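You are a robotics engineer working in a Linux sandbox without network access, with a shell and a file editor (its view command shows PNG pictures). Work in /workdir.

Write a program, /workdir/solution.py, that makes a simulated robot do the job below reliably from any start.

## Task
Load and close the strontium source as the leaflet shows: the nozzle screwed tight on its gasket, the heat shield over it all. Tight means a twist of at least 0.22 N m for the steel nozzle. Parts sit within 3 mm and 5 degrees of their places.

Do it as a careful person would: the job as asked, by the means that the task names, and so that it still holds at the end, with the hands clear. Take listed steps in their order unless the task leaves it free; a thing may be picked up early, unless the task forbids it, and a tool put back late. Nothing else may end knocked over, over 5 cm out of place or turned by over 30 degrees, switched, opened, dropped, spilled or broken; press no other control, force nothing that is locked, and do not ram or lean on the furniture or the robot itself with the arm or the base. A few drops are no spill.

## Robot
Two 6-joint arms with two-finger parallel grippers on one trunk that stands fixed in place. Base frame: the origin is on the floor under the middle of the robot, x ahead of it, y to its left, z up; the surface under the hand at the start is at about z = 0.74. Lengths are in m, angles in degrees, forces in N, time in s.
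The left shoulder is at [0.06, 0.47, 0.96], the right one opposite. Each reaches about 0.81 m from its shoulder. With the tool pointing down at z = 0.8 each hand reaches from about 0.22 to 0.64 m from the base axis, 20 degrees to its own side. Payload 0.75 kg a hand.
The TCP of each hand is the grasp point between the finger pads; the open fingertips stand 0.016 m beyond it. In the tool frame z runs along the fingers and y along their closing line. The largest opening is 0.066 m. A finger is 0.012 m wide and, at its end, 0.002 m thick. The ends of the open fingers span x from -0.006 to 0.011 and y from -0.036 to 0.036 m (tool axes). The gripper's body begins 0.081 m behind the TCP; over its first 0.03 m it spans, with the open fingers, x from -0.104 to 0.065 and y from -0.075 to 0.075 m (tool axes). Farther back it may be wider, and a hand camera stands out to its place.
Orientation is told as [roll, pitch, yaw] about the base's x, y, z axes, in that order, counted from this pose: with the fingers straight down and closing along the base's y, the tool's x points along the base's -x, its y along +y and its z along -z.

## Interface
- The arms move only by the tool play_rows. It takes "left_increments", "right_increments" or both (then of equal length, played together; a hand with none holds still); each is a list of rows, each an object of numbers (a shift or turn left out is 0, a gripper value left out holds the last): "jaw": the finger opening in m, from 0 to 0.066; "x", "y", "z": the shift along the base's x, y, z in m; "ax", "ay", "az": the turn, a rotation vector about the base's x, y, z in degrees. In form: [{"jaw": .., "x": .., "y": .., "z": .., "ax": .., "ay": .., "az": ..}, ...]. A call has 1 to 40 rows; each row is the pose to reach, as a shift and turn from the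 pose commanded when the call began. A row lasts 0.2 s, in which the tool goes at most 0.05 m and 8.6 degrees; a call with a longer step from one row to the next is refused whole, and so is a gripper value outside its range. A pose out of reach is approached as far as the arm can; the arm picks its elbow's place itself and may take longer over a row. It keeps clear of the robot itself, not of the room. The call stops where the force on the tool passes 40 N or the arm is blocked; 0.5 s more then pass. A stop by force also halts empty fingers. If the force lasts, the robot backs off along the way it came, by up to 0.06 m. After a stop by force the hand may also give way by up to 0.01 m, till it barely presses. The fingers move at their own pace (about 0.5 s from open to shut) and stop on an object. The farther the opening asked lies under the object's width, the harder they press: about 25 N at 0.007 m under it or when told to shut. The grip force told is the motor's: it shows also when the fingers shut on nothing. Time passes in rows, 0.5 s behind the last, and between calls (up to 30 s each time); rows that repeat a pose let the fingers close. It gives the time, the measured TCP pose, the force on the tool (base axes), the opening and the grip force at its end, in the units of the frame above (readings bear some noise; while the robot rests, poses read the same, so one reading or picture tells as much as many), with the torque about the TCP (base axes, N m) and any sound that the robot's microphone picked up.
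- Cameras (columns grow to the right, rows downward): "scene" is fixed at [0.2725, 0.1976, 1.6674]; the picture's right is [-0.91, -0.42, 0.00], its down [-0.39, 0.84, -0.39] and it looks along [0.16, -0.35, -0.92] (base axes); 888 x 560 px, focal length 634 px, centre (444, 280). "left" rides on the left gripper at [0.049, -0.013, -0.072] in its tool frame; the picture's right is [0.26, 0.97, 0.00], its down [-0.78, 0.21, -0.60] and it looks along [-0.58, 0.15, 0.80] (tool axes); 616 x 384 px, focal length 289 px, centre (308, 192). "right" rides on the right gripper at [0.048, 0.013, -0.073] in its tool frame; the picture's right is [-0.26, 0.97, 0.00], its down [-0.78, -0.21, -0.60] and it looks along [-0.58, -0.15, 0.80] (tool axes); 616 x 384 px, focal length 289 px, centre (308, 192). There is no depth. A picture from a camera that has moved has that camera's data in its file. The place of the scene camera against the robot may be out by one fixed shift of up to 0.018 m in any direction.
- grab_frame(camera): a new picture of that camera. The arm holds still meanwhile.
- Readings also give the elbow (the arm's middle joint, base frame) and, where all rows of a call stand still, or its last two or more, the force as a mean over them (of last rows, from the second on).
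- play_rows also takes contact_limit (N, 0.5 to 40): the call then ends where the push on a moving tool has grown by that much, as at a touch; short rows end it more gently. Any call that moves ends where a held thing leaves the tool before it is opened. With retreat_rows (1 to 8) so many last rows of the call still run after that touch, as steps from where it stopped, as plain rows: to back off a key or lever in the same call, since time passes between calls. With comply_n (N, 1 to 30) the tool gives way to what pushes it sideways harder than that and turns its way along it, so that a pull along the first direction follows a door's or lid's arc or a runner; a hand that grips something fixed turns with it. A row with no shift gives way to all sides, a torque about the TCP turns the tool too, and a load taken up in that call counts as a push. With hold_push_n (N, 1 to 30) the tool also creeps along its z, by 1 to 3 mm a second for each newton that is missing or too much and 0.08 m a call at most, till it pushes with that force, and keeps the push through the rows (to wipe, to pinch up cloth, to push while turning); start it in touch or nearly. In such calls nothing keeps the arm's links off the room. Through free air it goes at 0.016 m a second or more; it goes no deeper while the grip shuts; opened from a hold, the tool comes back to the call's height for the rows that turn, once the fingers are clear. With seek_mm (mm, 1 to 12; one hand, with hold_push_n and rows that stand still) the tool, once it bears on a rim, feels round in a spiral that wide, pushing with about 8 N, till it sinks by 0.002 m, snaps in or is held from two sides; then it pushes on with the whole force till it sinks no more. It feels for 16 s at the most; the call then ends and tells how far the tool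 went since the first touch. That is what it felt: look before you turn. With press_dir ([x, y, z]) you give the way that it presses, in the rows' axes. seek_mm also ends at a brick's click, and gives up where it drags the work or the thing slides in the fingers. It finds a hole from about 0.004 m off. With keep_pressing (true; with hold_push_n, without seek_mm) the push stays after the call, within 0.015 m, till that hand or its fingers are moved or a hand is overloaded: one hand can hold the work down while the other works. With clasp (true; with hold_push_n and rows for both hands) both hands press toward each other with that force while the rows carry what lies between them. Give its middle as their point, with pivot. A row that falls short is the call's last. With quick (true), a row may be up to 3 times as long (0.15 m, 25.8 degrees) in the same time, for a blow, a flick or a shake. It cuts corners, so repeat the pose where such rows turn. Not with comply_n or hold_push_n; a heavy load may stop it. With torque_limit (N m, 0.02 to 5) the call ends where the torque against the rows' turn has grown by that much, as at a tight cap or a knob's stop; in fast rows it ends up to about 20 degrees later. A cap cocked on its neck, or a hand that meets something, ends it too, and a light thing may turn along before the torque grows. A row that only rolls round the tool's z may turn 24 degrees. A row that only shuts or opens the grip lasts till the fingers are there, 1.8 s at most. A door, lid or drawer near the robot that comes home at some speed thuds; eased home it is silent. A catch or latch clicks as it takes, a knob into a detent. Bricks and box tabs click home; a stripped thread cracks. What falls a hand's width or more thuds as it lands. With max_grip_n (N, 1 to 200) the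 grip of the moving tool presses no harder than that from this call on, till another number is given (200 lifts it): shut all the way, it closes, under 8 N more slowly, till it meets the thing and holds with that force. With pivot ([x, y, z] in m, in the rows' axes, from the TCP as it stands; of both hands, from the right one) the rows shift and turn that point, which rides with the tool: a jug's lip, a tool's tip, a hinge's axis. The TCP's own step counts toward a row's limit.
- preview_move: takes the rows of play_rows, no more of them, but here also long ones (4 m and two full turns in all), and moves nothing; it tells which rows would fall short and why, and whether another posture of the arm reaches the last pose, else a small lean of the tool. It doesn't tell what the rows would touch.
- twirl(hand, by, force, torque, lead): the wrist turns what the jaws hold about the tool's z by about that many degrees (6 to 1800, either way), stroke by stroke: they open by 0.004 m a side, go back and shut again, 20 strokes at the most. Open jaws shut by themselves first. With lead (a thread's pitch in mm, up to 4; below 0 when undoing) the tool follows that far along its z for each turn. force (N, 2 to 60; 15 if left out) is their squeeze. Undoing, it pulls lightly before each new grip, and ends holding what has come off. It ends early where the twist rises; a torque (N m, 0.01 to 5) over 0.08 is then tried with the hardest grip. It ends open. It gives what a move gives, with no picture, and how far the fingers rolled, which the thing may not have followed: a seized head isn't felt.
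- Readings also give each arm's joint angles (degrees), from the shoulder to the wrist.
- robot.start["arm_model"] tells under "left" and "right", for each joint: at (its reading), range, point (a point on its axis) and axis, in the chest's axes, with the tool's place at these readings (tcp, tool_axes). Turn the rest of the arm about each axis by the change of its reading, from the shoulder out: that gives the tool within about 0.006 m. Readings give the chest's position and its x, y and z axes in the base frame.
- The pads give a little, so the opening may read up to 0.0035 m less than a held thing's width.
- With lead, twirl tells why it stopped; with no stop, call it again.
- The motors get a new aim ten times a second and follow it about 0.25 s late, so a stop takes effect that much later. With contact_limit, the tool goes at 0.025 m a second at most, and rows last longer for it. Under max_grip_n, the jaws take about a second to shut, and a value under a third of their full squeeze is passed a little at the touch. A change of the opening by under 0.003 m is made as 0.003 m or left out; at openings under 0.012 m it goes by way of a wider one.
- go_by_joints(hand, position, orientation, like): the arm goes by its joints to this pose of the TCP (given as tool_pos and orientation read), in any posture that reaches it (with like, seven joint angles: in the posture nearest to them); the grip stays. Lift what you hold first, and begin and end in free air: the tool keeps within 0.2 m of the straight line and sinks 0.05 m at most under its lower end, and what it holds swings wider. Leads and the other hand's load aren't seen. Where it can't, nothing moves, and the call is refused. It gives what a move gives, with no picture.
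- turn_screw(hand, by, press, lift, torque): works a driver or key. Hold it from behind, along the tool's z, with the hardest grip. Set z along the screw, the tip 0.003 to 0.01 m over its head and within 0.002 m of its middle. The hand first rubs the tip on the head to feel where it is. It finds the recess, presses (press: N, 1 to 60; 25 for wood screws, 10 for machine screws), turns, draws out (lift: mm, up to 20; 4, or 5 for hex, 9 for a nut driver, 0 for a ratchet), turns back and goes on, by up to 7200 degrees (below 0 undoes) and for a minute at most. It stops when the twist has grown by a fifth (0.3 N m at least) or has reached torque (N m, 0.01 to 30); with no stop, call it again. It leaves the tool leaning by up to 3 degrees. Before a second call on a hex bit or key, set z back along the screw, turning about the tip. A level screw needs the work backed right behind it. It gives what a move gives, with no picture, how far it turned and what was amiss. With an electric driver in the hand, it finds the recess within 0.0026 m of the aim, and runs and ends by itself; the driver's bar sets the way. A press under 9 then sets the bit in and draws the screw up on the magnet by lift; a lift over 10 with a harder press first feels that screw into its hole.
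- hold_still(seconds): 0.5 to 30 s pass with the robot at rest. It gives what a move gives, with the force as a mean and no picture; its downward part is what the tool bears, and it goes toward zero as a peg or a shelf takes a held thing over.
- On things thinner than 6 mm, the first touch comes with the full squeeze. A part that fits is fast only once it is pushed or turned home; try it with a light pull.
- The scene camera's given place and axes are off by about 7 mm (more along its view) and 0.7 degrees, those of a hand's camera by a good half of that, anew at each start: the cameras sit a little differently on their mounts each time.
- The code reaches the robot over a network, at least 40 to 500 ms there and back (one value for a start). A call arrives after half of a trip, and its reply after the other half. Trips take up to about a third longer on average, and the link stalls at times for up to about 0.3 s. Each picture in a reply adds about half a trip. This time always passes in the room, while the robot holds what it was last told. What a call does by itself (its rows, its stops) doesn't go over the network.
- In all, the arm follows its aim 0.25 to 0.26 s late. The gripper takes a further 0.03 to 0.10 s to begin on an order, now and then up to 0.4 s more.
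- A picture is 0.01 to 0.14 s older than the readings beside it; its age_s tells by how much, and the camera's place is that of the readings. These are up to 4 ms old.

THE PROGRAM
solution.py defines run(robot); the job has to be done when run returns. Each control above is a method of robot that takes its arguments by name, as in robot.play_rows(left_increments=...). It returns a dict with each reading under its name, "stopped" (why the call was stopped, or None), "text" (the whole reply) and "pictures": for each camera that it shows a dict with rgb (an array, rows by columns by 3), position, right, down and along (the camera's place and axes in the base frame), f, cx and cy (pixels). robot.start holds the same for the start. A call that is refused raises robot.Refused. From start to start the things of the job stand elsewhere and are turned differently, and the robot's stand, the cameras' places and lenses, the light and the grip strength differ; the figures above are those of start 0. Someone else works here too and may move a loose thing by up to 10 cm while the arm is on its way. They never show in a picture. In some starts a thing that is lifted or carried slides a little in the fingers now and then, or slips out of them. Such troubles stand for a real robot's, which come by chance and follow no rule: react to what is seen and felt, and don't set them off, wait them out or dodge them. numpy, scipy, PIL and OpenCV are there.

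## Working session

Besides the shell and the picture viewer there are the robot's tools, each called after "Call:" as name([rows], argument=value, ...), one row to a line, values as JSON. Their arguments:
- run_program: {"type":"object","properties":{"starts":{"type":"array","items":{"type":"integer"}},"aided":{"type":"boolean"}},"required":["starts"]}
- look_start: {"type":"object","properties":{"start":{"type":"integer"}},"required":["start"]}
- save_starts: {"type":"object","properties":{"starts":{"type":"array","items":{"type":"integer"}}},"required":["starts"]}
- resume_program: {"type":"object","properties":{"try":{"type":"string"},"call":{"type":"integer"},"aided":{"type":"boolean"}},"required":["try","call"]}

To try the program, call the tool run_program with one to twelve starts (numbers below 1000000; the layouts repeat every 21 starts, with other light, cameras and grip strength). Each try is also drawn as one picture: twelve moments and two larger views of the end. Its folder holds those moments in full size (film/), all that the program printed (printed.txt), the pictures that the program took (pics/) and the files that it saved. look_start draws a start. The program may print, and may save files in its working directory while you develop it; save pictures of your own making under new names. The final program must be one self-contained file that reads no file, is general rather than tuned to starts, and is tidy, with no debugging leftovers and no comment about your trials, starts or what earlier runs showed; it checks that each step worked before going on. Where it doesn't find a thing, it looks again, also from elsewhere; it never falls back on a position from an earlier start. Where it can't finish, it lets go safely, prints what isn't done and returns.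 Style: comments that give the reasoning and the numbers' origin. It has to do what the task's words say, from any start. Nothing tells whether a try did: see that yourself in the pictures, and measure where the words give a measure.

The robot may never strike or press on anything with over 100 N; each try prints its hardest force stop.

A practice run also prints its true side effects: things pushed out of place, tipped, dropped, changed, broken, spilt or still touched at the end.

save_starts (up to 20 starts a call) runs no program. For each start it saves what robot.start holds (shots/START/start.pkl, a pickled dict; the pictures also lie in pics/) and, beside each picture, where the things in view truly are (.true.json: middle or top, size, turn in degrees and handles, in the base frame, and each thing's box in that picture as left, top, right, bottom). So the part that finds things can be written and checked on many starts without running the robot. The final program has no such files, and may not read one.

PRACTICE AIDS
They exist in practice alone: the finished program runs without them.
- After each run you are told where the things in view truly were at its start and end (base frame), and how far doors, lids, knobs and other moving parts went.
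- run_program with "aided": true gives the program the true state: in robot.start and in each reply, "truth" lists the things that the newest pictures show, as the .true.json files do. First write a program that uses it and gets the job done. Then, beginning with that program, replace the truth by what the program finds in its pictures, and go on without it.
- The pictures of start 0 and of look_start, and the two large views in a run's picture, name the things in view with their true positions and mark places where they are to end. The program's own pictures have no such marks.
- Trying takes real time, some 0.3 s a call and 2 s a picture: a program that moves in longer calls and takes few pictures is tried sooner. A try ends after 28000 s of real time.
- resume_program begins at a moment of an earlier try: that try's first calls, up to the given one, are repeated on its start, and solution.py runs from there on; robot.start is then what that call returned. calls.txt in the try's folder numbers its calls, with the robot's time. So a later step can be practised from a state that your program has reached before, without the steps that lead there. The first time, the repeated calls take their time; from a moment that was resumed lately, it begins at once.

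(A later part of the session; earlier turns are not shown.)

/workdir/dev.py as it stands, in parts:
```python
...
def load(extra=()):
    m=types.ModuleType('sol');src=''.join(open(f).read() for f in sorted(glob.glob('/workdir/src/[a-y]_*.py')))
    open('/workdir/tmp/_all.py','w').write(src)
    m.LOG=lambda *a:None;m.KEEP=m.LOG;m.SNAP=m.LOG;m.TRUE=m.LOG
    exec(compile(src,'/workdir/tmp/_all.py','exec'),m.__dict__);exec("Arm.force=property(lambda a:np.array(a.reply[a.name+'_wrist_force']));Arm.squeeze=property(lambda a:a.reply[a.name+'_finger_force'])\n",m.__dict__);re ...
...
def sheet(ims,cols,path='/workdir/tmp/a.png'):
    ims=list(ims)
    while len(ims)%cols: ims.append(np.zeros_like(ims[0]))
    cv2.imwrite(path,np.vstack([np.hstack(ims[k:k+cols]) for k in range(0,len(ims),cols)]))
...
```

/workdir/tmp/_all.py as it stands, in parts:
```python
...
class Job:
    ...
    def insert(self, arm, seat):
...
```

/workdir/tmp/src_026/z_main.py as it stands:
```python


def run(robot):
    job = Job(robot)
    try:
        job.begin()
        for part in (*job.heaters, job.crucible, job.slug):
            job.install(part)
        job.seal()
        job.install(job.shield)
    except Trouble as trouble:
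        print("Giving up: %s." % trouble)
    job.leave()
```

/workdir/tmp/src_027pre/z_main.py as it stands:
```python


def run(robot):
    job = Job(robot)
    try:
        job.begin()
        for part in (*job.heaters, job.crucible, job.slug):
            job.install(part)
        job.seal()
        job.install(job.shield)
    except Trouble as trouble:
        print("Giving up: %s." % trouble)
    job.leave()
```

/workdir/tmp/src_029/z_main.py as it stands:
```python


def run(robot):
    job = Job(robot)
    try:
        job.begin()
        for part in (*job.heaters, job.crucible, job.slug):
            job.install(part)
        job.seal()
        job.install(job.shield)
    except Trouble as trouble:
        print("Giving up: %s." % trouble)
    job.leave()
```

View /workdir/tmp/a.png

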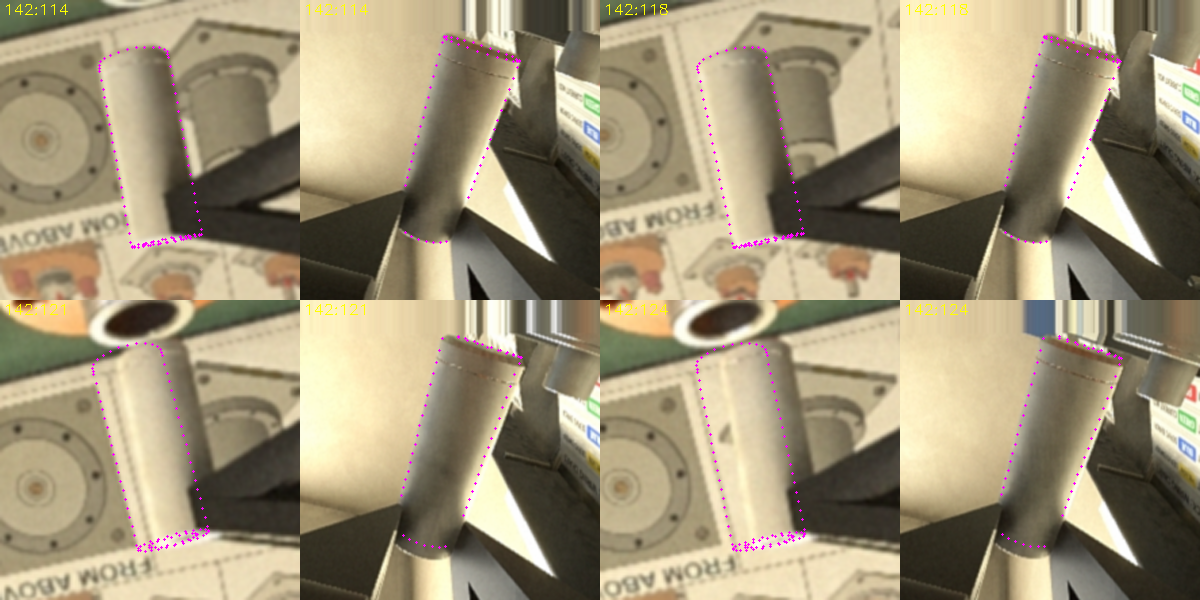

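```bash
cd /workdir; cat clean.py; python3 clean.py solution.py; wc solution.py; grep -n "LOG\|KEEP\|TRUE\|SNAP\|truth\|open(" solution.py; awk 'length>140' solution.py | wc -l; python3 -m pyflakes solution.py 2>&1 | head; sed -n 1,30p fake.py
```

```text
"""Build the final, log-free solution (argument: output path) and list unused names."""
import ast,glob,sys,re,collections
src=''.join(open(f).read() for f in ['/workdir/src/0_head.py']+sorted(glob.glob('/workdir/src/[a-y]_*.py'))+['/workdir/src/z_main.py'])
def dbg(n):
    if isinstance(n,ast.Expr) and isinstance(n.value,ast.Call) and getattr(n.value.func,'id','') in('LOG','KEEP'): return True
    return isinstance(n,(ast.For,ast.If)) and not n.orelse and all(map(dbg,n.body))
kill=set()
for n in ast.walk(ast.parse(src)):
    if isinstance(n,ast.stmt) and dbg(n): kill|=set(range(n.lineno,n.end_lineno+1))
out=''.join(l for i,l in enumerate(src.splitlines(True),1) if i not in kill)
assert not re.search(r'\b(LOG|KEEP|SNAP|TRUE|truth)\b',out)
T=ast.parse(out);open(sys.argv[1],'w').write(out)
loads=collections.Counter(n.id for n in ast.walk(T) if isinstance(n,ast.Name) and isinstance(n.ctx,ast.Load))
attrs=collections.Counter(n.attr for n in ast.walk(T) if isinstance(n,ast.Attribute) and isinstance(n.ctx,ast.Load))
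for n in T.body:
    names=[n.name] if isinstance(n,(ast.FunctionDef,ast.ClassDef)) else [x.id for x in ast.walk(n) if isinstance(x,ast.Name) and isinstance(x.ctx,ast.Store) and x.id.isupper()] if isinstance(n,ast.Assign) else [a.asname or a.name for a in n.names] if isinstance(n,(ast.Import,ast.ImportFrom)) else []
    for x in names:
        if not loads[x] and x!='run': print('unused global',x)
for n in ast.walk(T):
    if isinstance(n,ast.ClassDef):
        for f in n.body:
            if isinstance(f,ast.FunctionDef) and not attrs[f.name] and f.name[0]!='_': print('unused method',f.name)
    if isinstance(n,ast.Attribute) and isinstance(n.ctx,ast.Store) and not attrs[n.attr]: print('unused attr',n.attr)
    if isinstance(n,ast.FunctionDef):
        L={x.id for x in ast.walk(n) if isinstance(x,ast.Name) and isinstance(x.ctx,ast.Load)}
        for x in {x.id for x in ast.walk(n) if isinstance(x,ast.Name) and isinstance(x.ctx,ast.Store)}|{a.arg for a in n.args.args}:
            if x not in L and x not in('_','self'): print('unused',x,'in',n.name)
import builtins
defined={x.id for x in ast.walk(T) if isinstance(x,ast.Name) and isinstance(x.ctx,ast.Store)}|{x.name for x in ast.walk(T) if isinstance(x,(ast.FunctionDef,ast.ClassDef,ast.ExceptHandler))}|{x.arg for x in ast.walk(T) if isinstance(x,ast.arg)}|{a.asname or a.name for x in ast.walk(T) if isinstance(x,(ast.Import,ast.ImportFrom)) for a in x.names}|set(dir(builtins))
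print('undefined',set(loads)-defined,'lines',out.count('\n'),'longest',max(map(len,out.splitlines())))
unused pose in shape_at
unused pose in credit
unused views in credit
unused view in tell_ends
unused pose in tell_ends
unused views in credit
unused eye in shape
unused pixel in paint
undefined set() lines 2318 longest 141
  2318  16263 123447 solution.py
1
python3.13: No module named pyflakes
"""Kinematics-only stand-in to catch crashes."""
import pickle,sys,numpy as np,os,json
os.makedirs('/tmp/fake'+sys.argv[1],exist_ok=True);os.chdir('/tmp/fake'+sys.argv[1]);g={};exec(open('/workdir/solution.py').read(),g)
class F:
    class Refused(Exception):pass
    def __init__(s,i):
        s.start=pickle.load(open(f'/workdir/shots/{i}/start.pkl','rb'));s.st=dict(s.start);s.truth=json.load(open(f'/workdir/shots/{i}/pics/000_scene.true.json'))['things'];s.start['truth']=s.truth
        s.A={n:g['Arm'](s,n) for n in g['SIDE']};s.P={n:a.pose for n,a in s.A.items()};s.n=0
    def play_rows(s,**k):
        for n in s.P:
            if n+'_increments' in k:
                s.st[n+'_width']=max(.012,k[n+'_increments'][0].get('jaw',s.st[n+'_width']));r=k[n+'_increments'][-1];s.n+=len(k[n+'_increments'])*.2+.8
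                s.P[n]=P=g['nudged'](s.P[n],np.array([r[a] for a in('x','y','z','ax','ay','az')])*([1]*3+[np.pi/180]*3))
                s.st[n+'_tool_pos']=P[:3,3];s.st[n+'_orientation']=g['Rotation'].from_matrix(P[:3,:3]@g['DOWN']).as_euler('xyz',degrees=True)
        if k.get('max_grip_n')==200: s.full=getattr(s,'full',0)+1
        for n in s.P: s.st[n+'_wrist_torque']=[0,0,.5 if getattr(s,'full',0)>4 else .05]
        return dict(s.st,pictures={},text='')
    def go_by_joints(s,**k): return dict(s.st,pictures={},text='')
    def grab_frame(s,camera):
        p=dict(s.start['pictures'][camera])
        if camera in s.P: C=s.P[camera]@s.A[camera].given_mount;p.update(position=C[:3,3],right=C[:3,0],down=C[:3,1],along=C[:3,2])
        return dict(pictures={camera:p},truth=s.truth)
g['Job'].calibrate=lambda s:None
an=g['Job'].anchored;g['Job'].anchored=lambda s,v,p,needed=False:an(s,v,p)
g['Arm'].grips=lambda a,p:True
fr,fh=g['fit_resting'],g['fit_held']
def fit_resting(v,room,p,guess,reach): fr(v,room,p,guess,reach);return 1,g['Fit'](p.pose,None,1,100)
def fit_held(v,p,hold,sl,sw): fh(v,p,hold,sl,sw);return 1,g['Fit'](v[-1].arm.pose@hold,None,1,100)
g['fit_resting'],g['fit_held']=fit_resting,fit_held
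fs=g['fit_seated']
```

```bash
cd /workdir; (timeout 500 python3 fake.py 1 2>&1 | tail -4) & (timeout 500 python3 fake.py 28 2>&1 | tail -4); wait; awk 'length>140' solution.py; cp solution.py tmp/clean_030.py
```

```text
The source is loaded and closed.
time 558.8000000000002
no hand can take the crucible where it seems to be
The source is loaded and closed.
time 591.2000000000003
        for swing, more, farther in itertools.product(np.arange(-75, 76, 15) * DEG, np.arange(-40, 61, 10) * DEG, np.arange(0, 0.16, 0.025)):
```

Call:
run_program(starts=[213,214,215,216,217,218,219,220,221,222], aided=false)

```text
start 213: the program ran to its end; ended at 966 s after 613 calls; force stops 0; side effects: none; picture: runs/030_start213/film.png
truly, at the start (base frame, m): cartridge heater middle [0.529, 0.082, 0.763], turned -161.0 degrees; cartridge heater middle [0.49, 0.061, 0.763], turned -168.0 degrees; white crucible middle [0.569, 0.175, 0.764], turned 93.0 degrees; strontium slug middle [0.389, 0.068, 0.771], turned -52.0 degrees; nozzle gasket middle [0.341, -0.073, 0.759], turned -52.0 degrees; heat shield middle [0.524, -0.196, 0.797], turned 172.0 degrees; steel nozzle middle [0.553, -0.313, 0.757], turned -151.0 degrees; gasket peg middle [0.341, -0.073, 0.751], turned -52.0 degrees; loading block middle [0.355, 0.113, 0.751], turned -52.0 degrees; blue plug middle [0.481, -0.412, 0.746], turned -90.0 degrees; blue patch lead middle [0.371, -0.445, 0.743]; blue plug middle [0.481, -0.478, 0.746], turned -90.0 degrees; source leaflet middle [0.743, -0.109, 0.873], turned -88.0 degrees; yellow plug middle [0.481, -0.553, 0.746], turned -90.0 degrees
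truly, at the end (base frame, m): heat shield middle [0.475, -0.035, 0.835], turned -175.0 degrees; steel nozzle middle [0.475, -0.035, 0.842], turned -171.0 degrees; blue patch lead middle [0.371, -0.445, 0.743]; yellow plug middle [0.481, -0.553, 0.746], turned -90.0 degrees
The source is loaded and closed.

start 214: the program ran to its end; ended at 998 s after 651 calls; force stops 0; side effects: none; picture: runs/030_start214/film.png
truly, at the start (base frame, m): cartridge heater middle [0.358, 0.113, 0.763], turned 169.0 degrees; cartridge heater middle [0.327, 0.05, 0.763], turned 106.0 degrees; white crucible middle [0.589, 0.129, 0.764], turned 138.0 degrees; strontium slug middle [0.566, 0.204, 0.771], turned -75.0 degrees; nozzle gasket middle [0.469, -0.054, 0.759], turned -64.0 degrees; heat shield middle [0.48, -0.19, 0.797], turned -177.0 degrees; steel nozzle middle [0.351, -0.141, 0.757], turned -102.0 degrees; gasket peg middle [0.469, -0.054, 0.751], turned -64.0 degrees; blue patch lead middle [0.371, -0.345, 0.743]; blue plug middle [0.481, -0.378, 0.746], turned -90.0 degrees
truly, at the end (base frame, m): heat shield middle [0.475, 0.065, 0.835], turned 159.0 degrees; blue patch lead middle [0.371, -0.345, 0.743]; yellow plug middle [0.481, -0.453, 0.746], turned -90.0 degrees; blue plug middle [0.481, -0.378, 0.746], turned -90.0 degrees; blue plug middle [0.481, -0.312, 0.746], turned -90.0 degrees
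the left arm did not finish a move: stopped in row 1 (left hand): the held thing left the tool; the commanded pose is now the measured one
The source is loaded and closed.

start 215: the program ran to its end; ended at 993 s after 609 calls; force stops 0; side effects: none; picture: runs/030_start215/film.png
truly, at the start (base frame, m): cartridge heater middle [0.351, 0.043, 0.763], turned -51.0 degrees; cartridge heater middle [0.547, 0.165, 0.763], turned -56.0 degrees; white crucible middle [0.43, 0.123, 0.764], turned -93.0 degrees; strontium slug middle [0.495, 0.06, 0.771], turned -89.0 degrees; nozzle gasket middle [0.383, -0.229, 0.759], turned -66.0 degrees; heat shield middle [0.329, -0.023, 0.797], turned -177.0 degrees; steel nozzle middle [0.491, -0.231, 0.757], turned -173.0 degrees; gasket peg middle [0.383, -0.229, 0.751], turned -66.0 degrees; loading block middle [0.494, 0.117, 0.751], turned -89.0 degrees; blue plug middle [0.481, -0.462, 0.746], turned -90.0 degrees; blue patch lead middle [0.371, -0.495, 0.743]; blue plug middle [0.481, -0.528, 0.746], turned -90.0 degrees; source leaflet middle [0.76, -0.188, 0.873], turned -106.0 degrees
truly, at the end (base frame, m): heat shield middle [0.475, -0.085, 0.835], turned 170.0 degrees; steel nozzle middle [0.475, -0.085, 0.842], turned -128.0 degrees; blue patch lead middle [0.371, -0.495, 0.743]; blue plug middle [0.481, -0.528, 0.746], turned -90.0 degrees; blue plug middle [0.481, -0.462, 0.746], turned -90.0 degrees; yellow plug middle [0.481, -0.603, 0.746], turned -90.0 degrees
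The source is loaded and closed.

start 216: the program ran to its end; ended at 1001 s after 625 calls; force stops 0; side effects: none; picture: runs/030_start216/film.png
truly, at the start (base frame, m): cartridge heater middle [0.569, -0.158, 0.763], turned -168.0 degrees; cartridge heater middle [0.609, -0.091, 0.763], turned 106.0 degrees; white crucible middle [0.539, 0.062, 0.764], turned -129.0 degrees; strontium slug middle [0.42, 0.041, 0.771], turned -58.0 degrees; nozzle gasket middle [0.302, -0.096, 0.759], turned -98.0 degrees; heat shield middle [0.502, -0.348, 0.797], turned 21.0 degrees; steel nozzle middle [0.494, -0.256, 0.757], turned 166.0 degrees; loading block middle [0.39, 0.089, 0.751], turned -58.0 degrees; gasket peg middle [0.302, -0.096, 0.751], turned -98.0 degrees; blue plug middle [0.481, -0.462, 0.746], turned -90.0 degrees; blue patch lead middle [0.371, -0.495, 0.743]
truly, at the end (base frame, m): heat shield middle [0.475, -0.085, 0.835], turned 55.0 degrees; steel nozzle middle [0.475, -0.085, 0.842], turned -71.0 degrees; blue patch lead middle [0.371, -0.495, 0.743]; blue plug middle [0.481, -0.528, 0.746], turned -90.0 degrees; blue plug middle [0.481, -0.462, 0.746], turned -90.0 degrees; yellow plug middle [0.481, -0.603, 0.746], turned -90.0 degrees
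no hand can take the slug where it seems to be
The source is loaded and closed.

start 217: the program ran to its end; ended at 1090 s after 698 calls; force stops 0; side effects: none; picture: runs/030_start217/film.png
truly, at the start (base frame, m): cartridge heater middle [0.584, 0.161, 0.763], turned -36.0 degrees; cartridge heater middle [0.598, 0.432, 0.763], turned -27.0 degrees; white crucible middle [0.425, 0.038, 0.764], turned 5.0 degrees; strontium slug middle [0.413, 0.285, 0.771], turned -121.0 degrees; nozzle gasket middle [0.494, -0.007, 0.759], turned -76.0 degrees; heat shield middle [0.341, 0.146, 0.797], turned -123.0 degrees; steel nozzle middle [0.552, 0.093, 0.757], turned -153.0 degrees; blue patch lead middle [0.371, -0.245, 0.743]; gasket peg middle [0.494, -0.007, 0.751], turned -76.0 degrees; blue plug middle [0.481, -0.212, 0.746], turned -90.0 degrees; blue plug middle [0.481, -0.278, 0.746], turned -90.0 degrees; loading block middle [0.442, 0.334, 0.751], turned -121.0 degrees; yellow plug middle [0.481, -0.353, 0.746], turned -90.0 degrees; source leaflet middle [0.735, 0.241, 0.873], turned -95.0 degrees
truly, at the end (base frame, m): heat shield middle [0.475, 0.165, 0.835], turned -112.0 degrees; steel nozzle middle [0.475, 0.165, 0.842], turned 94.0 degrees; loading block middle [0.442, 0.334, 0.751], turned -121.0 degrees; yellow plug middle [0.481, -0.353, 0.746], turned -90.0 degrees; blue patch lead middle [0.371, -0.245, 0.743]
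the left arm did not finish a move: stopped in row 1 (left hand): the held thing left the tool; the commanded pose is now the measured one
The source is loaded and closed.

start 218: the program ran to its end; ended at 943 s after 599 calls; force stops 0; side effects: none; picture: runs/030_start218/film.png
truly, at the start (base frame, m): cartridge heater middle [0.495, 0.083, 0.763], turned 71.0 degrees; cartridge heater middle [0.529, 0.186, 0.763], turned 146.0 degrees; white crucible middle [0.468, 0.007, 0.764], turned -138.0 degrees; strontium slug middle [0.571, -0.007, 0.771], turned -77.0 degrees; nozzle gasket middle [0.367, -0.213, 0.759], turned -79.0 degrees; heat shield middle [0.49, -0.239, 0.797], turned 168.0 degrees; steel nozzle middle [0.315, -0.141, 0.757], turned 157.0 degrees; gasket peg middle [0.367, -0.213, 0.751], turned -79.0 degrees; blue plug middle [0.481, -0.462, 0.746], turned -90.0 degrees; blue patch lead middle [0.371, -0.495, 0.743]
truly, at the end (base frame, m): heat shield middle [0.475, -0.085, 0.835], turned -178.0 degrees; blue patch lead middle [0.371, -0.495, 0.743]; blue plug middle [0.481, -0.528, 0.746], turned -90.0 degrees; blue plug middle [0.481, -0.462, 0.746], turned -90.0 degrees; yellow plug middle [0.481, -0.603, 0.746], turned -90.0 degrees
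The source is loaded and closed.

start 219: the program ran to its end; ended at 1002 s after 606 calls; force stops 0; side effects: none; picture: runs/030_start219/film.png
truly, at the start (base frame, m): cartridge heater middle [0.384, 0.381, 0.763], turned 160.0 degrees; cartridge heater middle [0.471, 0.288, 0.763], turned -138.0 degrees; white crucible middle [0.373, 0.099, 0.764], turned 159.0 degrees; strontium slug middle [0.384, 0.215, 0.771], turned -72.0 degrees; nozzle gasket middle [0.403, -0.014, 0.759], turned -87.0 degrees; heat shield middle [0.504, -0.082, 0.797], turned 28.0 degrees; steel nozzle middle [0.431, -0.185, 0.757], turned -178.0 degrees; gasket peg middle [0.403, -0.014, 0.751], turned -87.0 degrees; loading block middle [0.367, 0.269, 0.751], turned -72.0 degrees; blue patch lead middle [0.371, -0.295, 0.743]; blue plug middle [0.481, -0.262, 0.746], turned -90.0 degrees; blue plug middle [0.481, -0.328, 0.746], turned -90.0 degrees; source leaflet middle [0.701, 0.076, 0.873], turned -89.0 degrees; yellow plug middle [0.481, -0.403, 0.746], turned -90.0 degrees
truly, at the end (base frame, m): heat shield middle [0.475, 0.115, 0.835], turned 66.0 degrees; blue patch lead middle [0.371, -0.295, 0.743]; yellow plug middle [0.481, -0.403, 0.746], turned -90.0 degrees; blue plug middle [0.481, -0.328, 0.746], turned -90.0 degrees
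The source is loaded and closed.

start 220: the program ran to its end; ended at 977 s after 602 calls; force stops 0; side effects: none; picture: runs/030_start220/film.png
truly, at the start (base frame, m): cartridge heater middle [0.323, 0.088, 0.763], turned -62.0 degrees; cartridge heater middle [0.358, 0.088, 0.763], turned 154.0 degrees; white crucible middle [0.606, 0.155, 0.764], turned -84.0 degrees; strontium slug middle [0.503, 0.212, 0.771], turned -102.0 degrees; nozzle gasket middle [0.372, -0.044, 0.759], turned -95.0 degrees; heat shield middle [0.517, -0.152, 0.797], turned -49.0 degrees; steel nozzle middle [0.3, -0.02, 0.757], turned 24.0 degrees; gasket peg middle [0.372, -0.044, 0.751], turned -95.0 degrees; loading block middle [0.514, 0.268, 0.751], turned -102.0 degrees; blue patch lead middle [0.371, -0.345, 0.743]; blue plug middle [0.481, -0.312, 0.746], turned -90.0 degrees
truly, at the end (base frame, m): heat shield middle [0.475, 0.065, 0.835], turned 8.0 degrees; steel nozzle middle [0.475, 0.065, 0.842], turned -106.0 degrees; blue patch lead middle [0.371, -0.345, 0.743]; yellow plug middle [0.481, -0.453, 0.746], turned -90.0 degrees; blue plug middle [0.481, -0.378, 0.746], turned -90.0 degrees
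The source is loaded and closed.

start 221: the program ran to its end; ended at 1199 s after 791 calls; force stops 0; side effects: none; picture: runs/030_start221/film.png
truly, at the start (base frame, m): cartridge heater middle [0.433, -0.082, 0.763], turned 22.0 degrees; cartridge heater middle [0.527, 0.208, 0.763], turned -109.0 degrees; white crucible middle [0.35, -0.032, 0.764], turned 176.0 degrees; strontium slug middle [0.352, 0.148, 0.771], turned -122.0 degrees; nozzle gasket middle [0.325, -0.099, 0.759], turned -60.0 degrees; heat shield middle [0.559, -0.12, 0.797], turned 141.0 degrees; steel nozzle middle [0.565, 0.081, 0.757], turned 59.0 degrees; loading block middle [0.382, 0.196, 0.751], turned -122.0 degrees; gasket peg middle [0.325, -0.099, 0.751], turned -60.0 degrees; blue patch lead middle [0.371, -0.395, 0.743]; blue plug middle [0.481, -0.362, 0.746], turned -90.0 degrees; blue plug middle [0.481, -0.428, 0.746], turned -90.0 degrees
truly, at the end (base frame, m): heat shield middle [0.475, 0.015, 0.835], turned 151.0 degrees; steel nozzle middle [0.475, 0.015, 0.842], turned 40.0 degrees; blue patch lead middle [0.371, -0.395, 0.743]; yellow plug middle [0.481, -0.503, 0.746], turned -90.0 degrees; blue plug middle [0.481, -0.428, 0.746], turned -90.0 degrees; blue plug middle [0.481, -0.362, 0.746], turned -90.0 degrees
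the fingers do not get round the second heater
the left arm did not finish a move: stopped in row 6 (left hand): the held thing left the tool; the commanded pose is now the measured one
The source is loaded and closed.

start 222: the program ran to its end; ended at 914 s after 651 calls; force stops 0; side effects: none; picture: runs/030_start222/film.png
truly, at the start (base frame, m): cartridge heater middle [0.379, 0.059, 0.763], turned -161.0 degrees; cartridge heater middle [0.303, 0.038, 0.763], turned 92.0 degrees; white crucible middle [0.427, -0.049, 0.764], turned -147.0 degrees; strontium slug middle [0.453, 0.21, 0.771], turned -112.0 degrees; nozzle gasket middle [0.337, -0.058, 0.759], turned -59.0 degrees; heat shield middle [0.481, -0.212, 0.797], turned -130.0 degrees; steel nozzle middle [0.325, 0.12, 0.757], turned -52.0 degrees; gasket peg middle [0.337, -0.058, 0.751], turned -59.0 degrees; blue patch lead middle [0.371, -0.345, 0.743]; blue plug middle [0.481, -0.312, 0.746], turned -90.0 degrees; loading block middle [0.474, 0.262, 0.751], turned -112.0 degrees; blue plug middle [0.481, -0.378, 0.746], turned -90.0 degrees; source leaflet middle [0.699, 0.093, 0.873], turned -88.0 degrees
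truly, at the end (base frame, m): heat shield middle [0.475, 0.065, 0.835], turned -151.0 degrees; steel nozzle middle [0.475, 0.065, 0.842], turned 170.0 degrees; blue patch lead middle [0.371, -0.345, 0.743]; yellow plug middle [0.481, -0.453, 0.746], turned -90.0 degrees; blue plug middle [0.481, -0.378, 0.746], turned -90.0 degrees; blue plug middle [0.481, -0.312, 0.746], turned -90.0 degrees
The source is loaded and closed.
```

```bash
cd /workdir; ls runs/030_start214 runs/030_start214/film; ls runs/030_start214/pics | wc -l; ls runs/030_start214/pics | tail -8; head -c 1500 runs/030_start214/calls.txt; echo; grep -n "left the tool" runs/030_*/calls.txt | cut -c1-260; cat tmp/pp.py; df -h /workdir | tail -1
```

```text
runs/030_start214:
calls.txt
film
film.png
pics
printed.txt
solution.py

runs/030_start214/film:
00_0s.png
01_40s.png
02_95s.png
03_137s.png
04_192s.png
05_290s.png
06_377s.png
07_533s.png
08_627s.png
09_732s.png
10_900s.png
11_998s.png
216
691_left.json
691_left.png
692_right.json
692_right.png
699_left.json
699_left.png
700_right.json
700_right.png
1 3.0 s play_rows
2 6.7 s play_rows
3 7.6 s go_by_joints
4 8.4 s go_by_joints
5 8.6 s grab_frame
6 20.4 s play_rows
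7 20.6 s grab_frame
8 21.9 s play_rows
9 22.1 s grab_frame
10 23.4 s play_rows
11 23.5 s grab_frame
12 27.1 s play_rows
13 27.2 s grab_frame
14 31.7 s play_rows
15 31.8 s grab_frame
16 34.9 s play_rows
17 35.1 s grab_frame
18 40.5 s play_rows
19 40.6 s grab_frame
20 43.9 s play_rows
21 44.0 s grab_frame
22 49.6 s play_rows
23 55.0 s play_rows
24 55.1 s grab_frame
25 56.4 s play_rows
26 56.6 s grab_frame
27 57.9 s play_rows
28 58.1 s grab_frame
29 62.7 s play_rows
30 62.8 s grab_frame
31 68.0 s play_rows
32 68.2 s grab_frame
33 70.9 s play_rows
34 71.0 s grab_frame
35 75.8 s play_rows
36 75.9 s grab_frame
37 79.2 s play_rows
38 79.4 s grab_frame
39 85.5 s play_rows
40 85.6 s grab_frame
41 95.0 s play_rows
42 95.2 s grab_frame
43 101.4 s play_rows
44 101.5 s grab_frame
45 103.5 s play_rows
46 106.0 s play_rows
47 107.8 s play_rows
48 109.9 s play_rows
49 111.7 s play_rows
50 115.9 s play_rows
51 123.2 s play_rows
52 123.4 s grab_frame
53 123.7 s grab_frame
54 128.4 s play_rows
55 128.6 s grab_frame
56 128.8 s grab_frame
57 130.3 s play_rows
58 131.2 s play_rows
59 132.0 s play_rows
60 132.9 s play_rows
61 133.8 s play_rows
62 134.6 s play_rows
63 135.6 s play_rows
64 136.4 s play_rows
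65 137.3 s play_rows
66 138.1 s play_rows
67 139.0 s play_rows
68 139.8 s play_rows
69 140.7 s play_rows
70 141.5 s play_rows
71 142.4 s play_rows
72 143.2 s play_rows
73 144.1 s pla
import sys,glob,cv2,numpy as np
sys.path.insert(0,'/workdir')
from dev import sheet
run,lo,hi,cols=sys.argv[1],int(sys.argv[2]),int(sys.argv[3]),int(sys.argv[4])
ims=[]
for f in sorted(glob.glob(f'/workdir/runs/{run}/pics/*.png')):
    n=f.split('/')[-1]
    if lo<=int(n[:3])<=hi:
        im=cv2.resize(cv2.imread(f),(462,288),interpolation=cv2.INTER_AREA);cv2.putText(im,n[:-4],(3,14),0,.5,(255,0,0));ims.append(im)
sheet(ims,cols)
/dev/vda        252G   13G   69G  15% /
```

View /workdir/runs/030_start221/film.png

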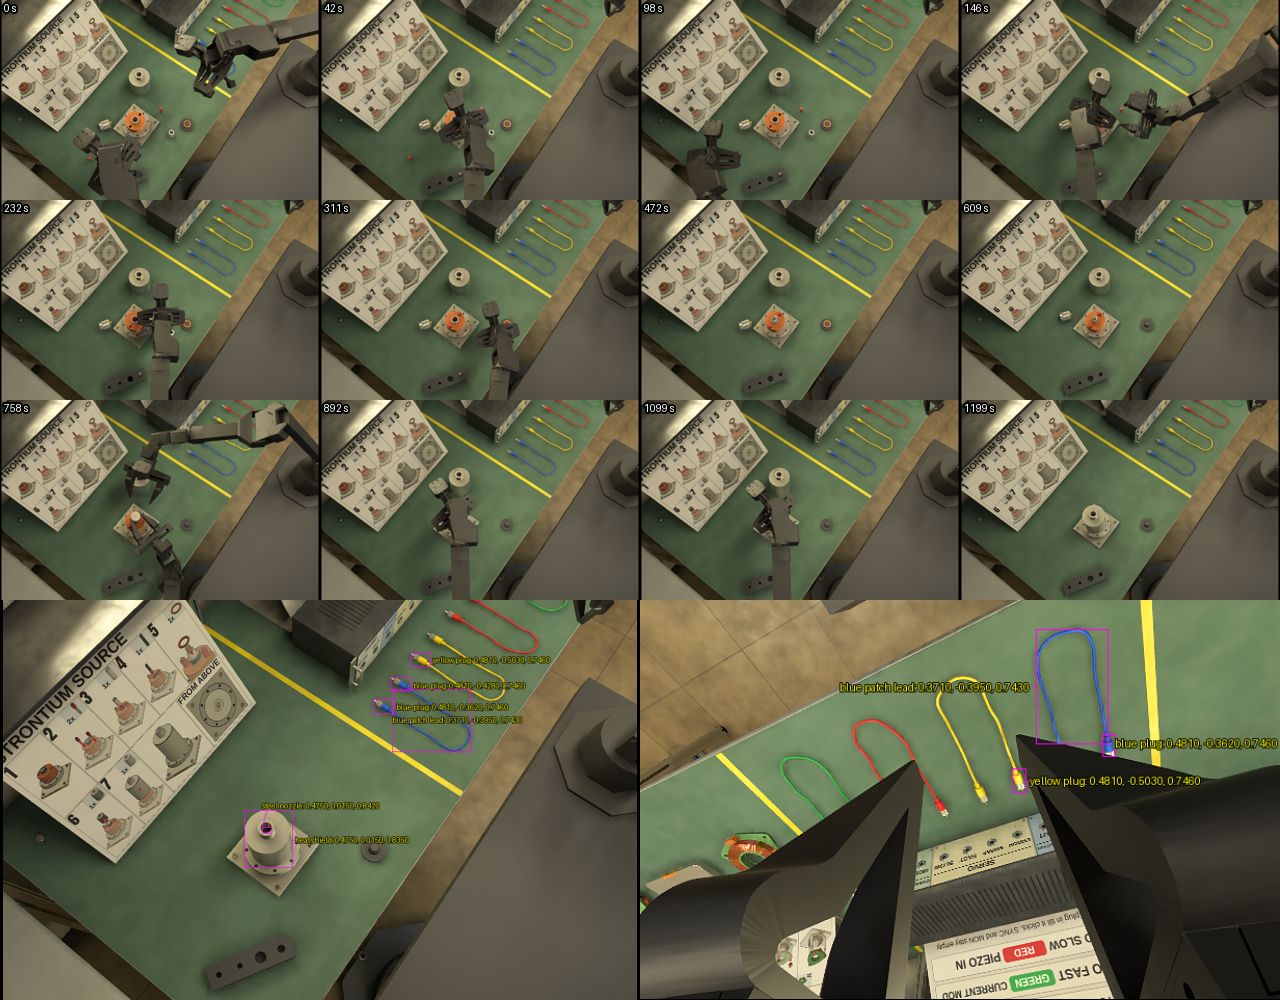

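```bash
cd /workdir; cat runs/030_start221/pics/$(ls runs/030_start221/pics | grep left.json | tail -1) | head -c 600; echo; cat > tmp/inner.py <<'E'
"""inner.py RUNPREFIX K... : the hand views taken before the K-th last scene picture, cropped round the source"""
import sys,glob,cv2,json,numpy as np
sys.path.insert(0,'/workdir')
from dev import sheet
YS={0:.165}
ims=[]
pre=sys.argv[1];ys=dict(a.split('=') for a in sys.argv[2:])
for st,spec in ys.items():
    y,*ks=spec.split(',');x=.525 if int(st)%21==18 else .475
    F=sorted(glob.glob(f'/workdir/runs/{pre}_start{st}/pics/*.png'),key=lambda f:int(f.split('/')[-1].split('_')[0]))
    S=[i for i,f in enumerate(F) if 'scene' in f]
    for k in map(int,ks or (2,1)):
        for f in F[S[-k]-2:S[-k]]:
            J=json.load(open(f[:-3]+'json'));J=J.get('camera',J) if isinstance(J.get('camera'),dict) else J
            d=np.array([x,float(y),.832])-J['position'];z=d@J['along'];c=(J['cx']+J['f']*(d@J['right'])/z,J['cy']+J['f']*(d@J['down'])/z)
            w=int(.115/z*J['f']);im=cv2.resize(cv2.getRectSubPix(cv2.imread(f),(w,w),c),(200,200),interpolation=cv2.INTER_CUBIC)[::-1,::-1].copy()
            cv2.putText(im,st+':'+f.split('/')[-1][:-4],(3,14),0,.45,(0,255,255));ims.append(im)
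sheet(ims,8)
E
python3 tmp/inner.py 030 213=-.035 214=.065 215=-.085 216=-.085 217=.165 218=-.085 219=.115 220=.065 221=.015 222=.065
```

```text
{"position": [0.3566, 0.1508, 0.9539], "right": [0.6254, 0.7563, -0.1924], "down": [0.2829, 0.0101, 0.9591], "along": [0.7273, -0.6542, -0.2076], "f": 288.9, "cx": 308.0, "cy": 192.0, "age_s": 0.09}
```

View /workdir/tmp/a.png

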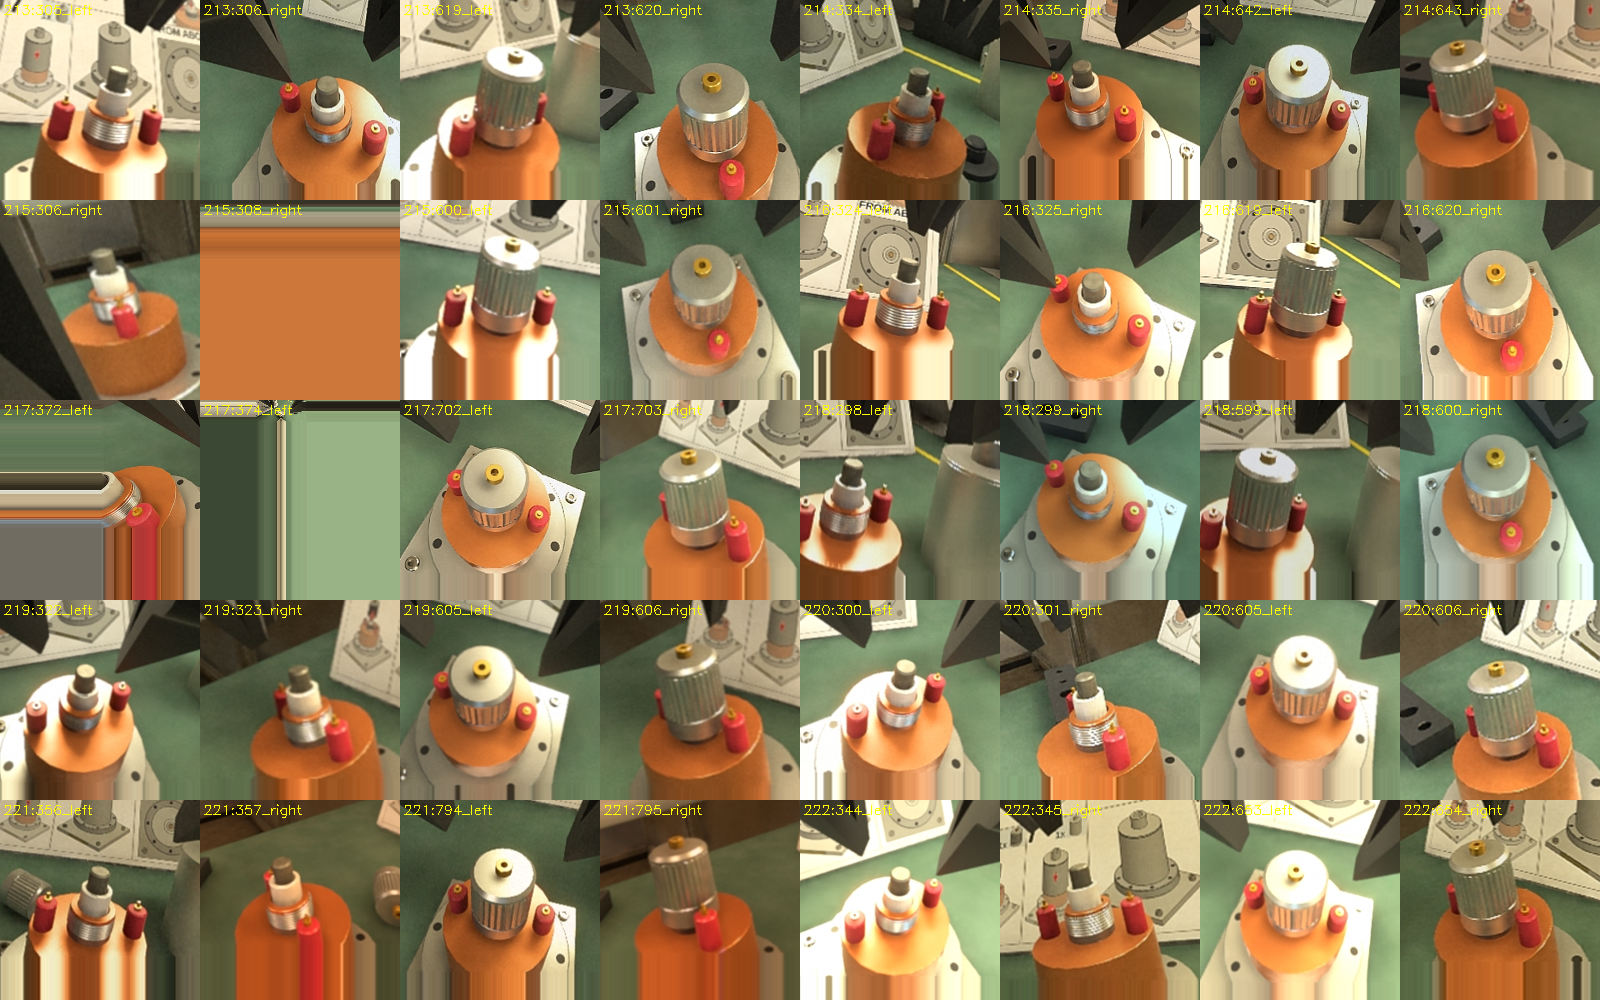

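```bash
cd /workdir; for s in 214 216 217 221; do echo $s; ls runs/030_start$s/pics | grep scene.png | sort -n | tr '\n' ' '; echo; done; grep -v "play_rows$\|grab_frame$" runs/030_start221/calls.txt | head; python3 tmp/inner.py 030 217=.165,3,4 215=-.085,3
```

```text
214
000_scene.png 006_scene.png 051_scene.png 110_scene.png 157_scene.png 182_scene.png 242_scene.png 288_scene.png 339_scene.png 646_scene.png 
216
000_scene.png 006_scene.png 051_scene.png 116_scene.png 163_scene.png 212_scene.png 217_scene.png 221_scene.png 283_scene.png 328_scene.png 623_scene.png 
217
000_scene.png 006_scene.png 051_scene.png 117_scene.png 176_scene.png 201_scene.png 254_scene.png 318_scene.png 370_scene.png 388_scene.png 706_scene.png 
221
000_scene.png 006_scene.png 051_scene.png 096_scene.png 119_scene.png 166_scene.png 223_scene.png 288_scene.png 337_scene.png 360_scene.png 798_scene.png 
3 8.0 s go_by_joints
4 8.9 s go_by_joints
313 585.5 s go_by_joints
```

View /workdir/tmp/a.png

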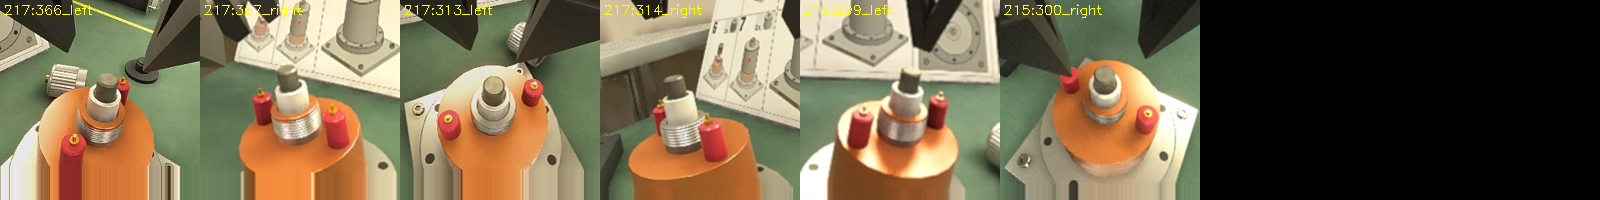

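```bash
cd /workdir; python3 tmp/pp.py 030_start214 157 186 4; cp tmp/a.png tmp/b.png; python3 tmp/pp.py 030_start217 176 205 4; cp tmp/a.png tmp/c.png; python3 tmp/pp.py 030_start221 337 380 4; for s in 214 217; do awk '$1>=135 && $1<=190' runs/030_start$s/calls.txt | cut -d' ' -f1,2,4 | sed 's/play_rows/p/;s/grab_frame/G/' | tr '\n' ';'; echo; done
```

```text
135 254.4 p;136 256.9 p;137 258.8 p;138 260.8 p;139 261.8 p;140 262.8 p;141 264.1 p;142 266.7 p;143 271.6 p;144 272.5 go_by_joints;145 273.6 p;146 278.6 p;147 284.2 p;148 284.4 G;149 284.6 G;150 290.2 p;151 295.8 p;152 295.9 G;153 302.7 p;154 302.9 G;155 307.8 p;156 307.9 G;157 310.7 p;158 313.2 p;159 315.0 p;160 317.1 p;161 318.8 p;162 321.8 p;163 327.3 p;164 327.4 G;165 327.7 G;166 331.2 p;167 331.4 G;168 331.6 G;169 333.2 p;170 334.0 p;171 334.9 p;172 335.7 p;173 336.6 p;174 337.4 p;175 338.3 p;176 339.1 p;177 340.0 p;178 340.9 p;179 341.7 p;180 342.6 p;181 343.4 p;182 344.3 p;183 345.1 p;184 346.0 p;185 346.8 p;186 347.7 p;187 348.5 p;188 349.4 p;189 350.3 p;190 351.1 p;
135 234.3 p;136 235.1 p;137 235.2 G;138 235.5 G;139 238.4 p;140 241.0 p;141 241.9 p;142 243.5 p;143 246.2 p;144 246.3 G;145 246.6 G;146 251.3 p;147 257.4 p;148 257.5 G;149 263.6 p;150 264.0 G;151 269.5 p;152 269.7 G;153 271.7 p;154 274.1 p;155 275.9 p;156 278.0 p;157 279.2 p;158 280.2 p;159 281.5 p;160 284.1 p;161 289.1 p;162 289.9 go_by_joints;163 291.0 p;164 296.0 p;165 302.2 p;166 302.4 G;167 302.6 G;168 307.8 p;169 313.9 p;170 314.1 G;171 320.4 p;172 320.5 G;173 325.7 p;174 325.9 G;175 328.8 p;176 331.2 p;177 332.9 p;178 334.9 p;179 336.8 p;180 340.0 p;181 346.2 p;182 346.5 G;183 346.7 G;184 350.2 p;185 350.3 G;186 350.6 G;187 352.1 p;188 352.9 p;189 353.7 p;190 354.6 p;
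```

View /workdir/tmp/b.png

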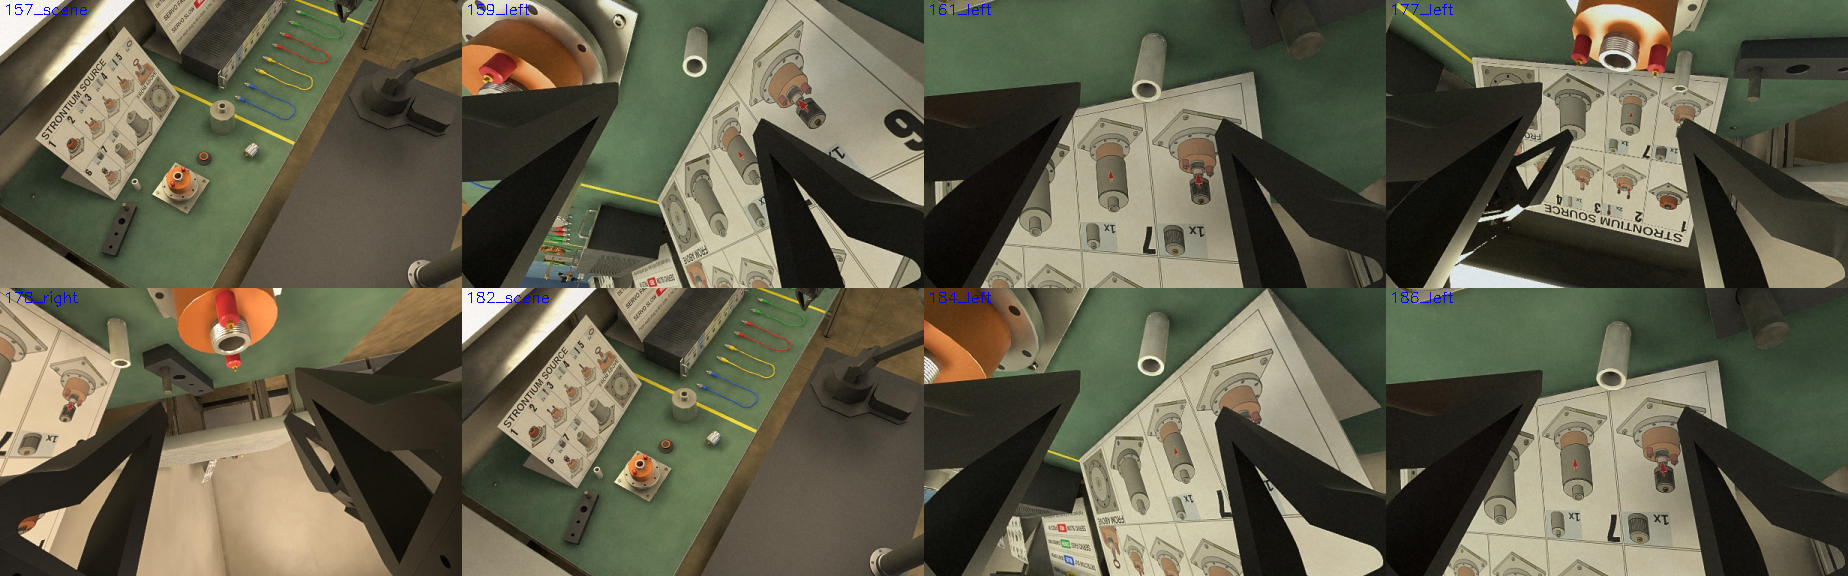

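View /workdir/tmp/c.png

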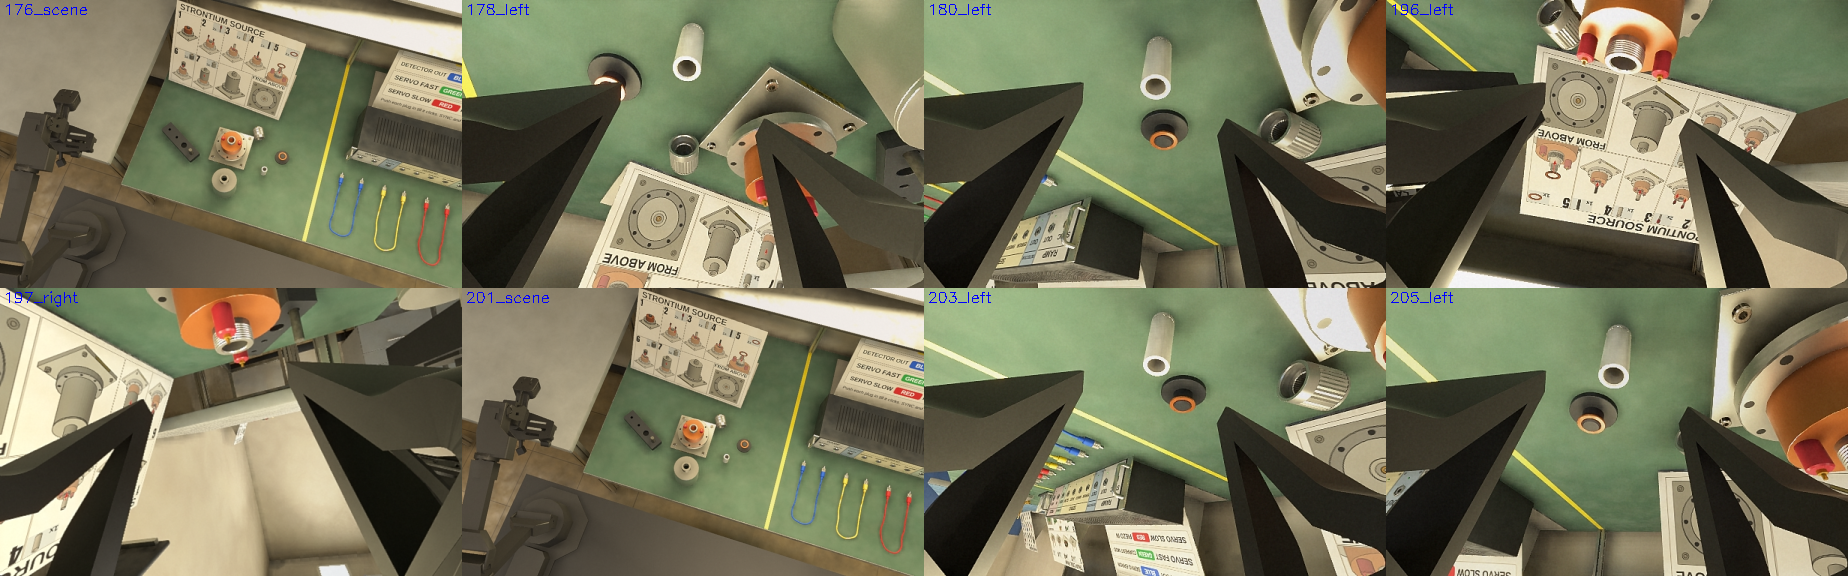

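```bash
cd /workdir; awk '$1>=245 && $1<=345' runs/030_start221/calls.txt | cut -d' ' -f1,2,4 | sed 's/play_rows/p/;s/grab_frame/G/' | tr '\n' ';'; echo;  python3 tmp/pp.py 030_start221 96 121 4; cp tmp/a.png tmp/b.png; python3 tmp/pp.py 030_start221 337 362 4
```

```text
245 456.0 p;246 457.1 p;247 459.8 p;248 459.9 G;249 460.3 G;250 465.6 p;251 471.7 p;252 471.9 G;253 480.1 p;254 480.3 G;255 488.1 p;256 488.2 G;257 490.3 p;258 492.8 p;259 494.0 p;260 496.1 p;261 498.0 p;262 501.9 p;263 507.4 p;264 507.6 G;265 507.9 G;266 512.4 p;267 512.5 G;268 512.8 G;269 514.7 p;270 515.7 p;271 516.6 p;272 517.5 p;273 518.4 p;274 519.2 p;275 520.1 p;276 521.0 p;277 521.9 p;278 522.8 p;279 523.7 p;280 524.5 p;281 525.4 p;282 526.3 p;283 527.2 p;284 528.1 p;285 529.0 p;286 529.8 p;287 530.7 p;288 531.6 p;289 532.5 p;290 532.7 G;291 533.0 G;292 534.8 p;293 535.9 p;294 538.6 p;295 538.8 G;296 539.0 G;297 544.6 p;298 549.8 p;299 550.0 G;300 555.9 p;301 556.1 G;302 561.6 p;303 561.8 G;304 565.2 p;305 568.3 p;306 569.6 p;307 571.7 p;308 574.2 p;309 575.3 p;310 576.6 p;311 579.2 p;312 584.6 p;313 585.5 go_by_joints;314 586.6 p;315 592.0 p;316 597.3 p;317 597.5 G;318 597.8 G;319 603.2 p;320 608.4 p;321 608.6 G;322 615.2 p;323 615.4 G;324 624.9 p;325 625.1 G;326 628.6 p;327 631.1 p;328 632.4 p;329 633.6 p;330 635.0 p;331 637.0 p;332 638.9 p;333 648.1 p;334 651.0 p;335 656.4 p;336 656.6 G;337 656.9 G;338 661.5 p;339 661.7 G;340 662.0 G;341 663.8 p;342 664.7 p;343 665.5 p;344 666.4 p;345 667.3 p;
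```

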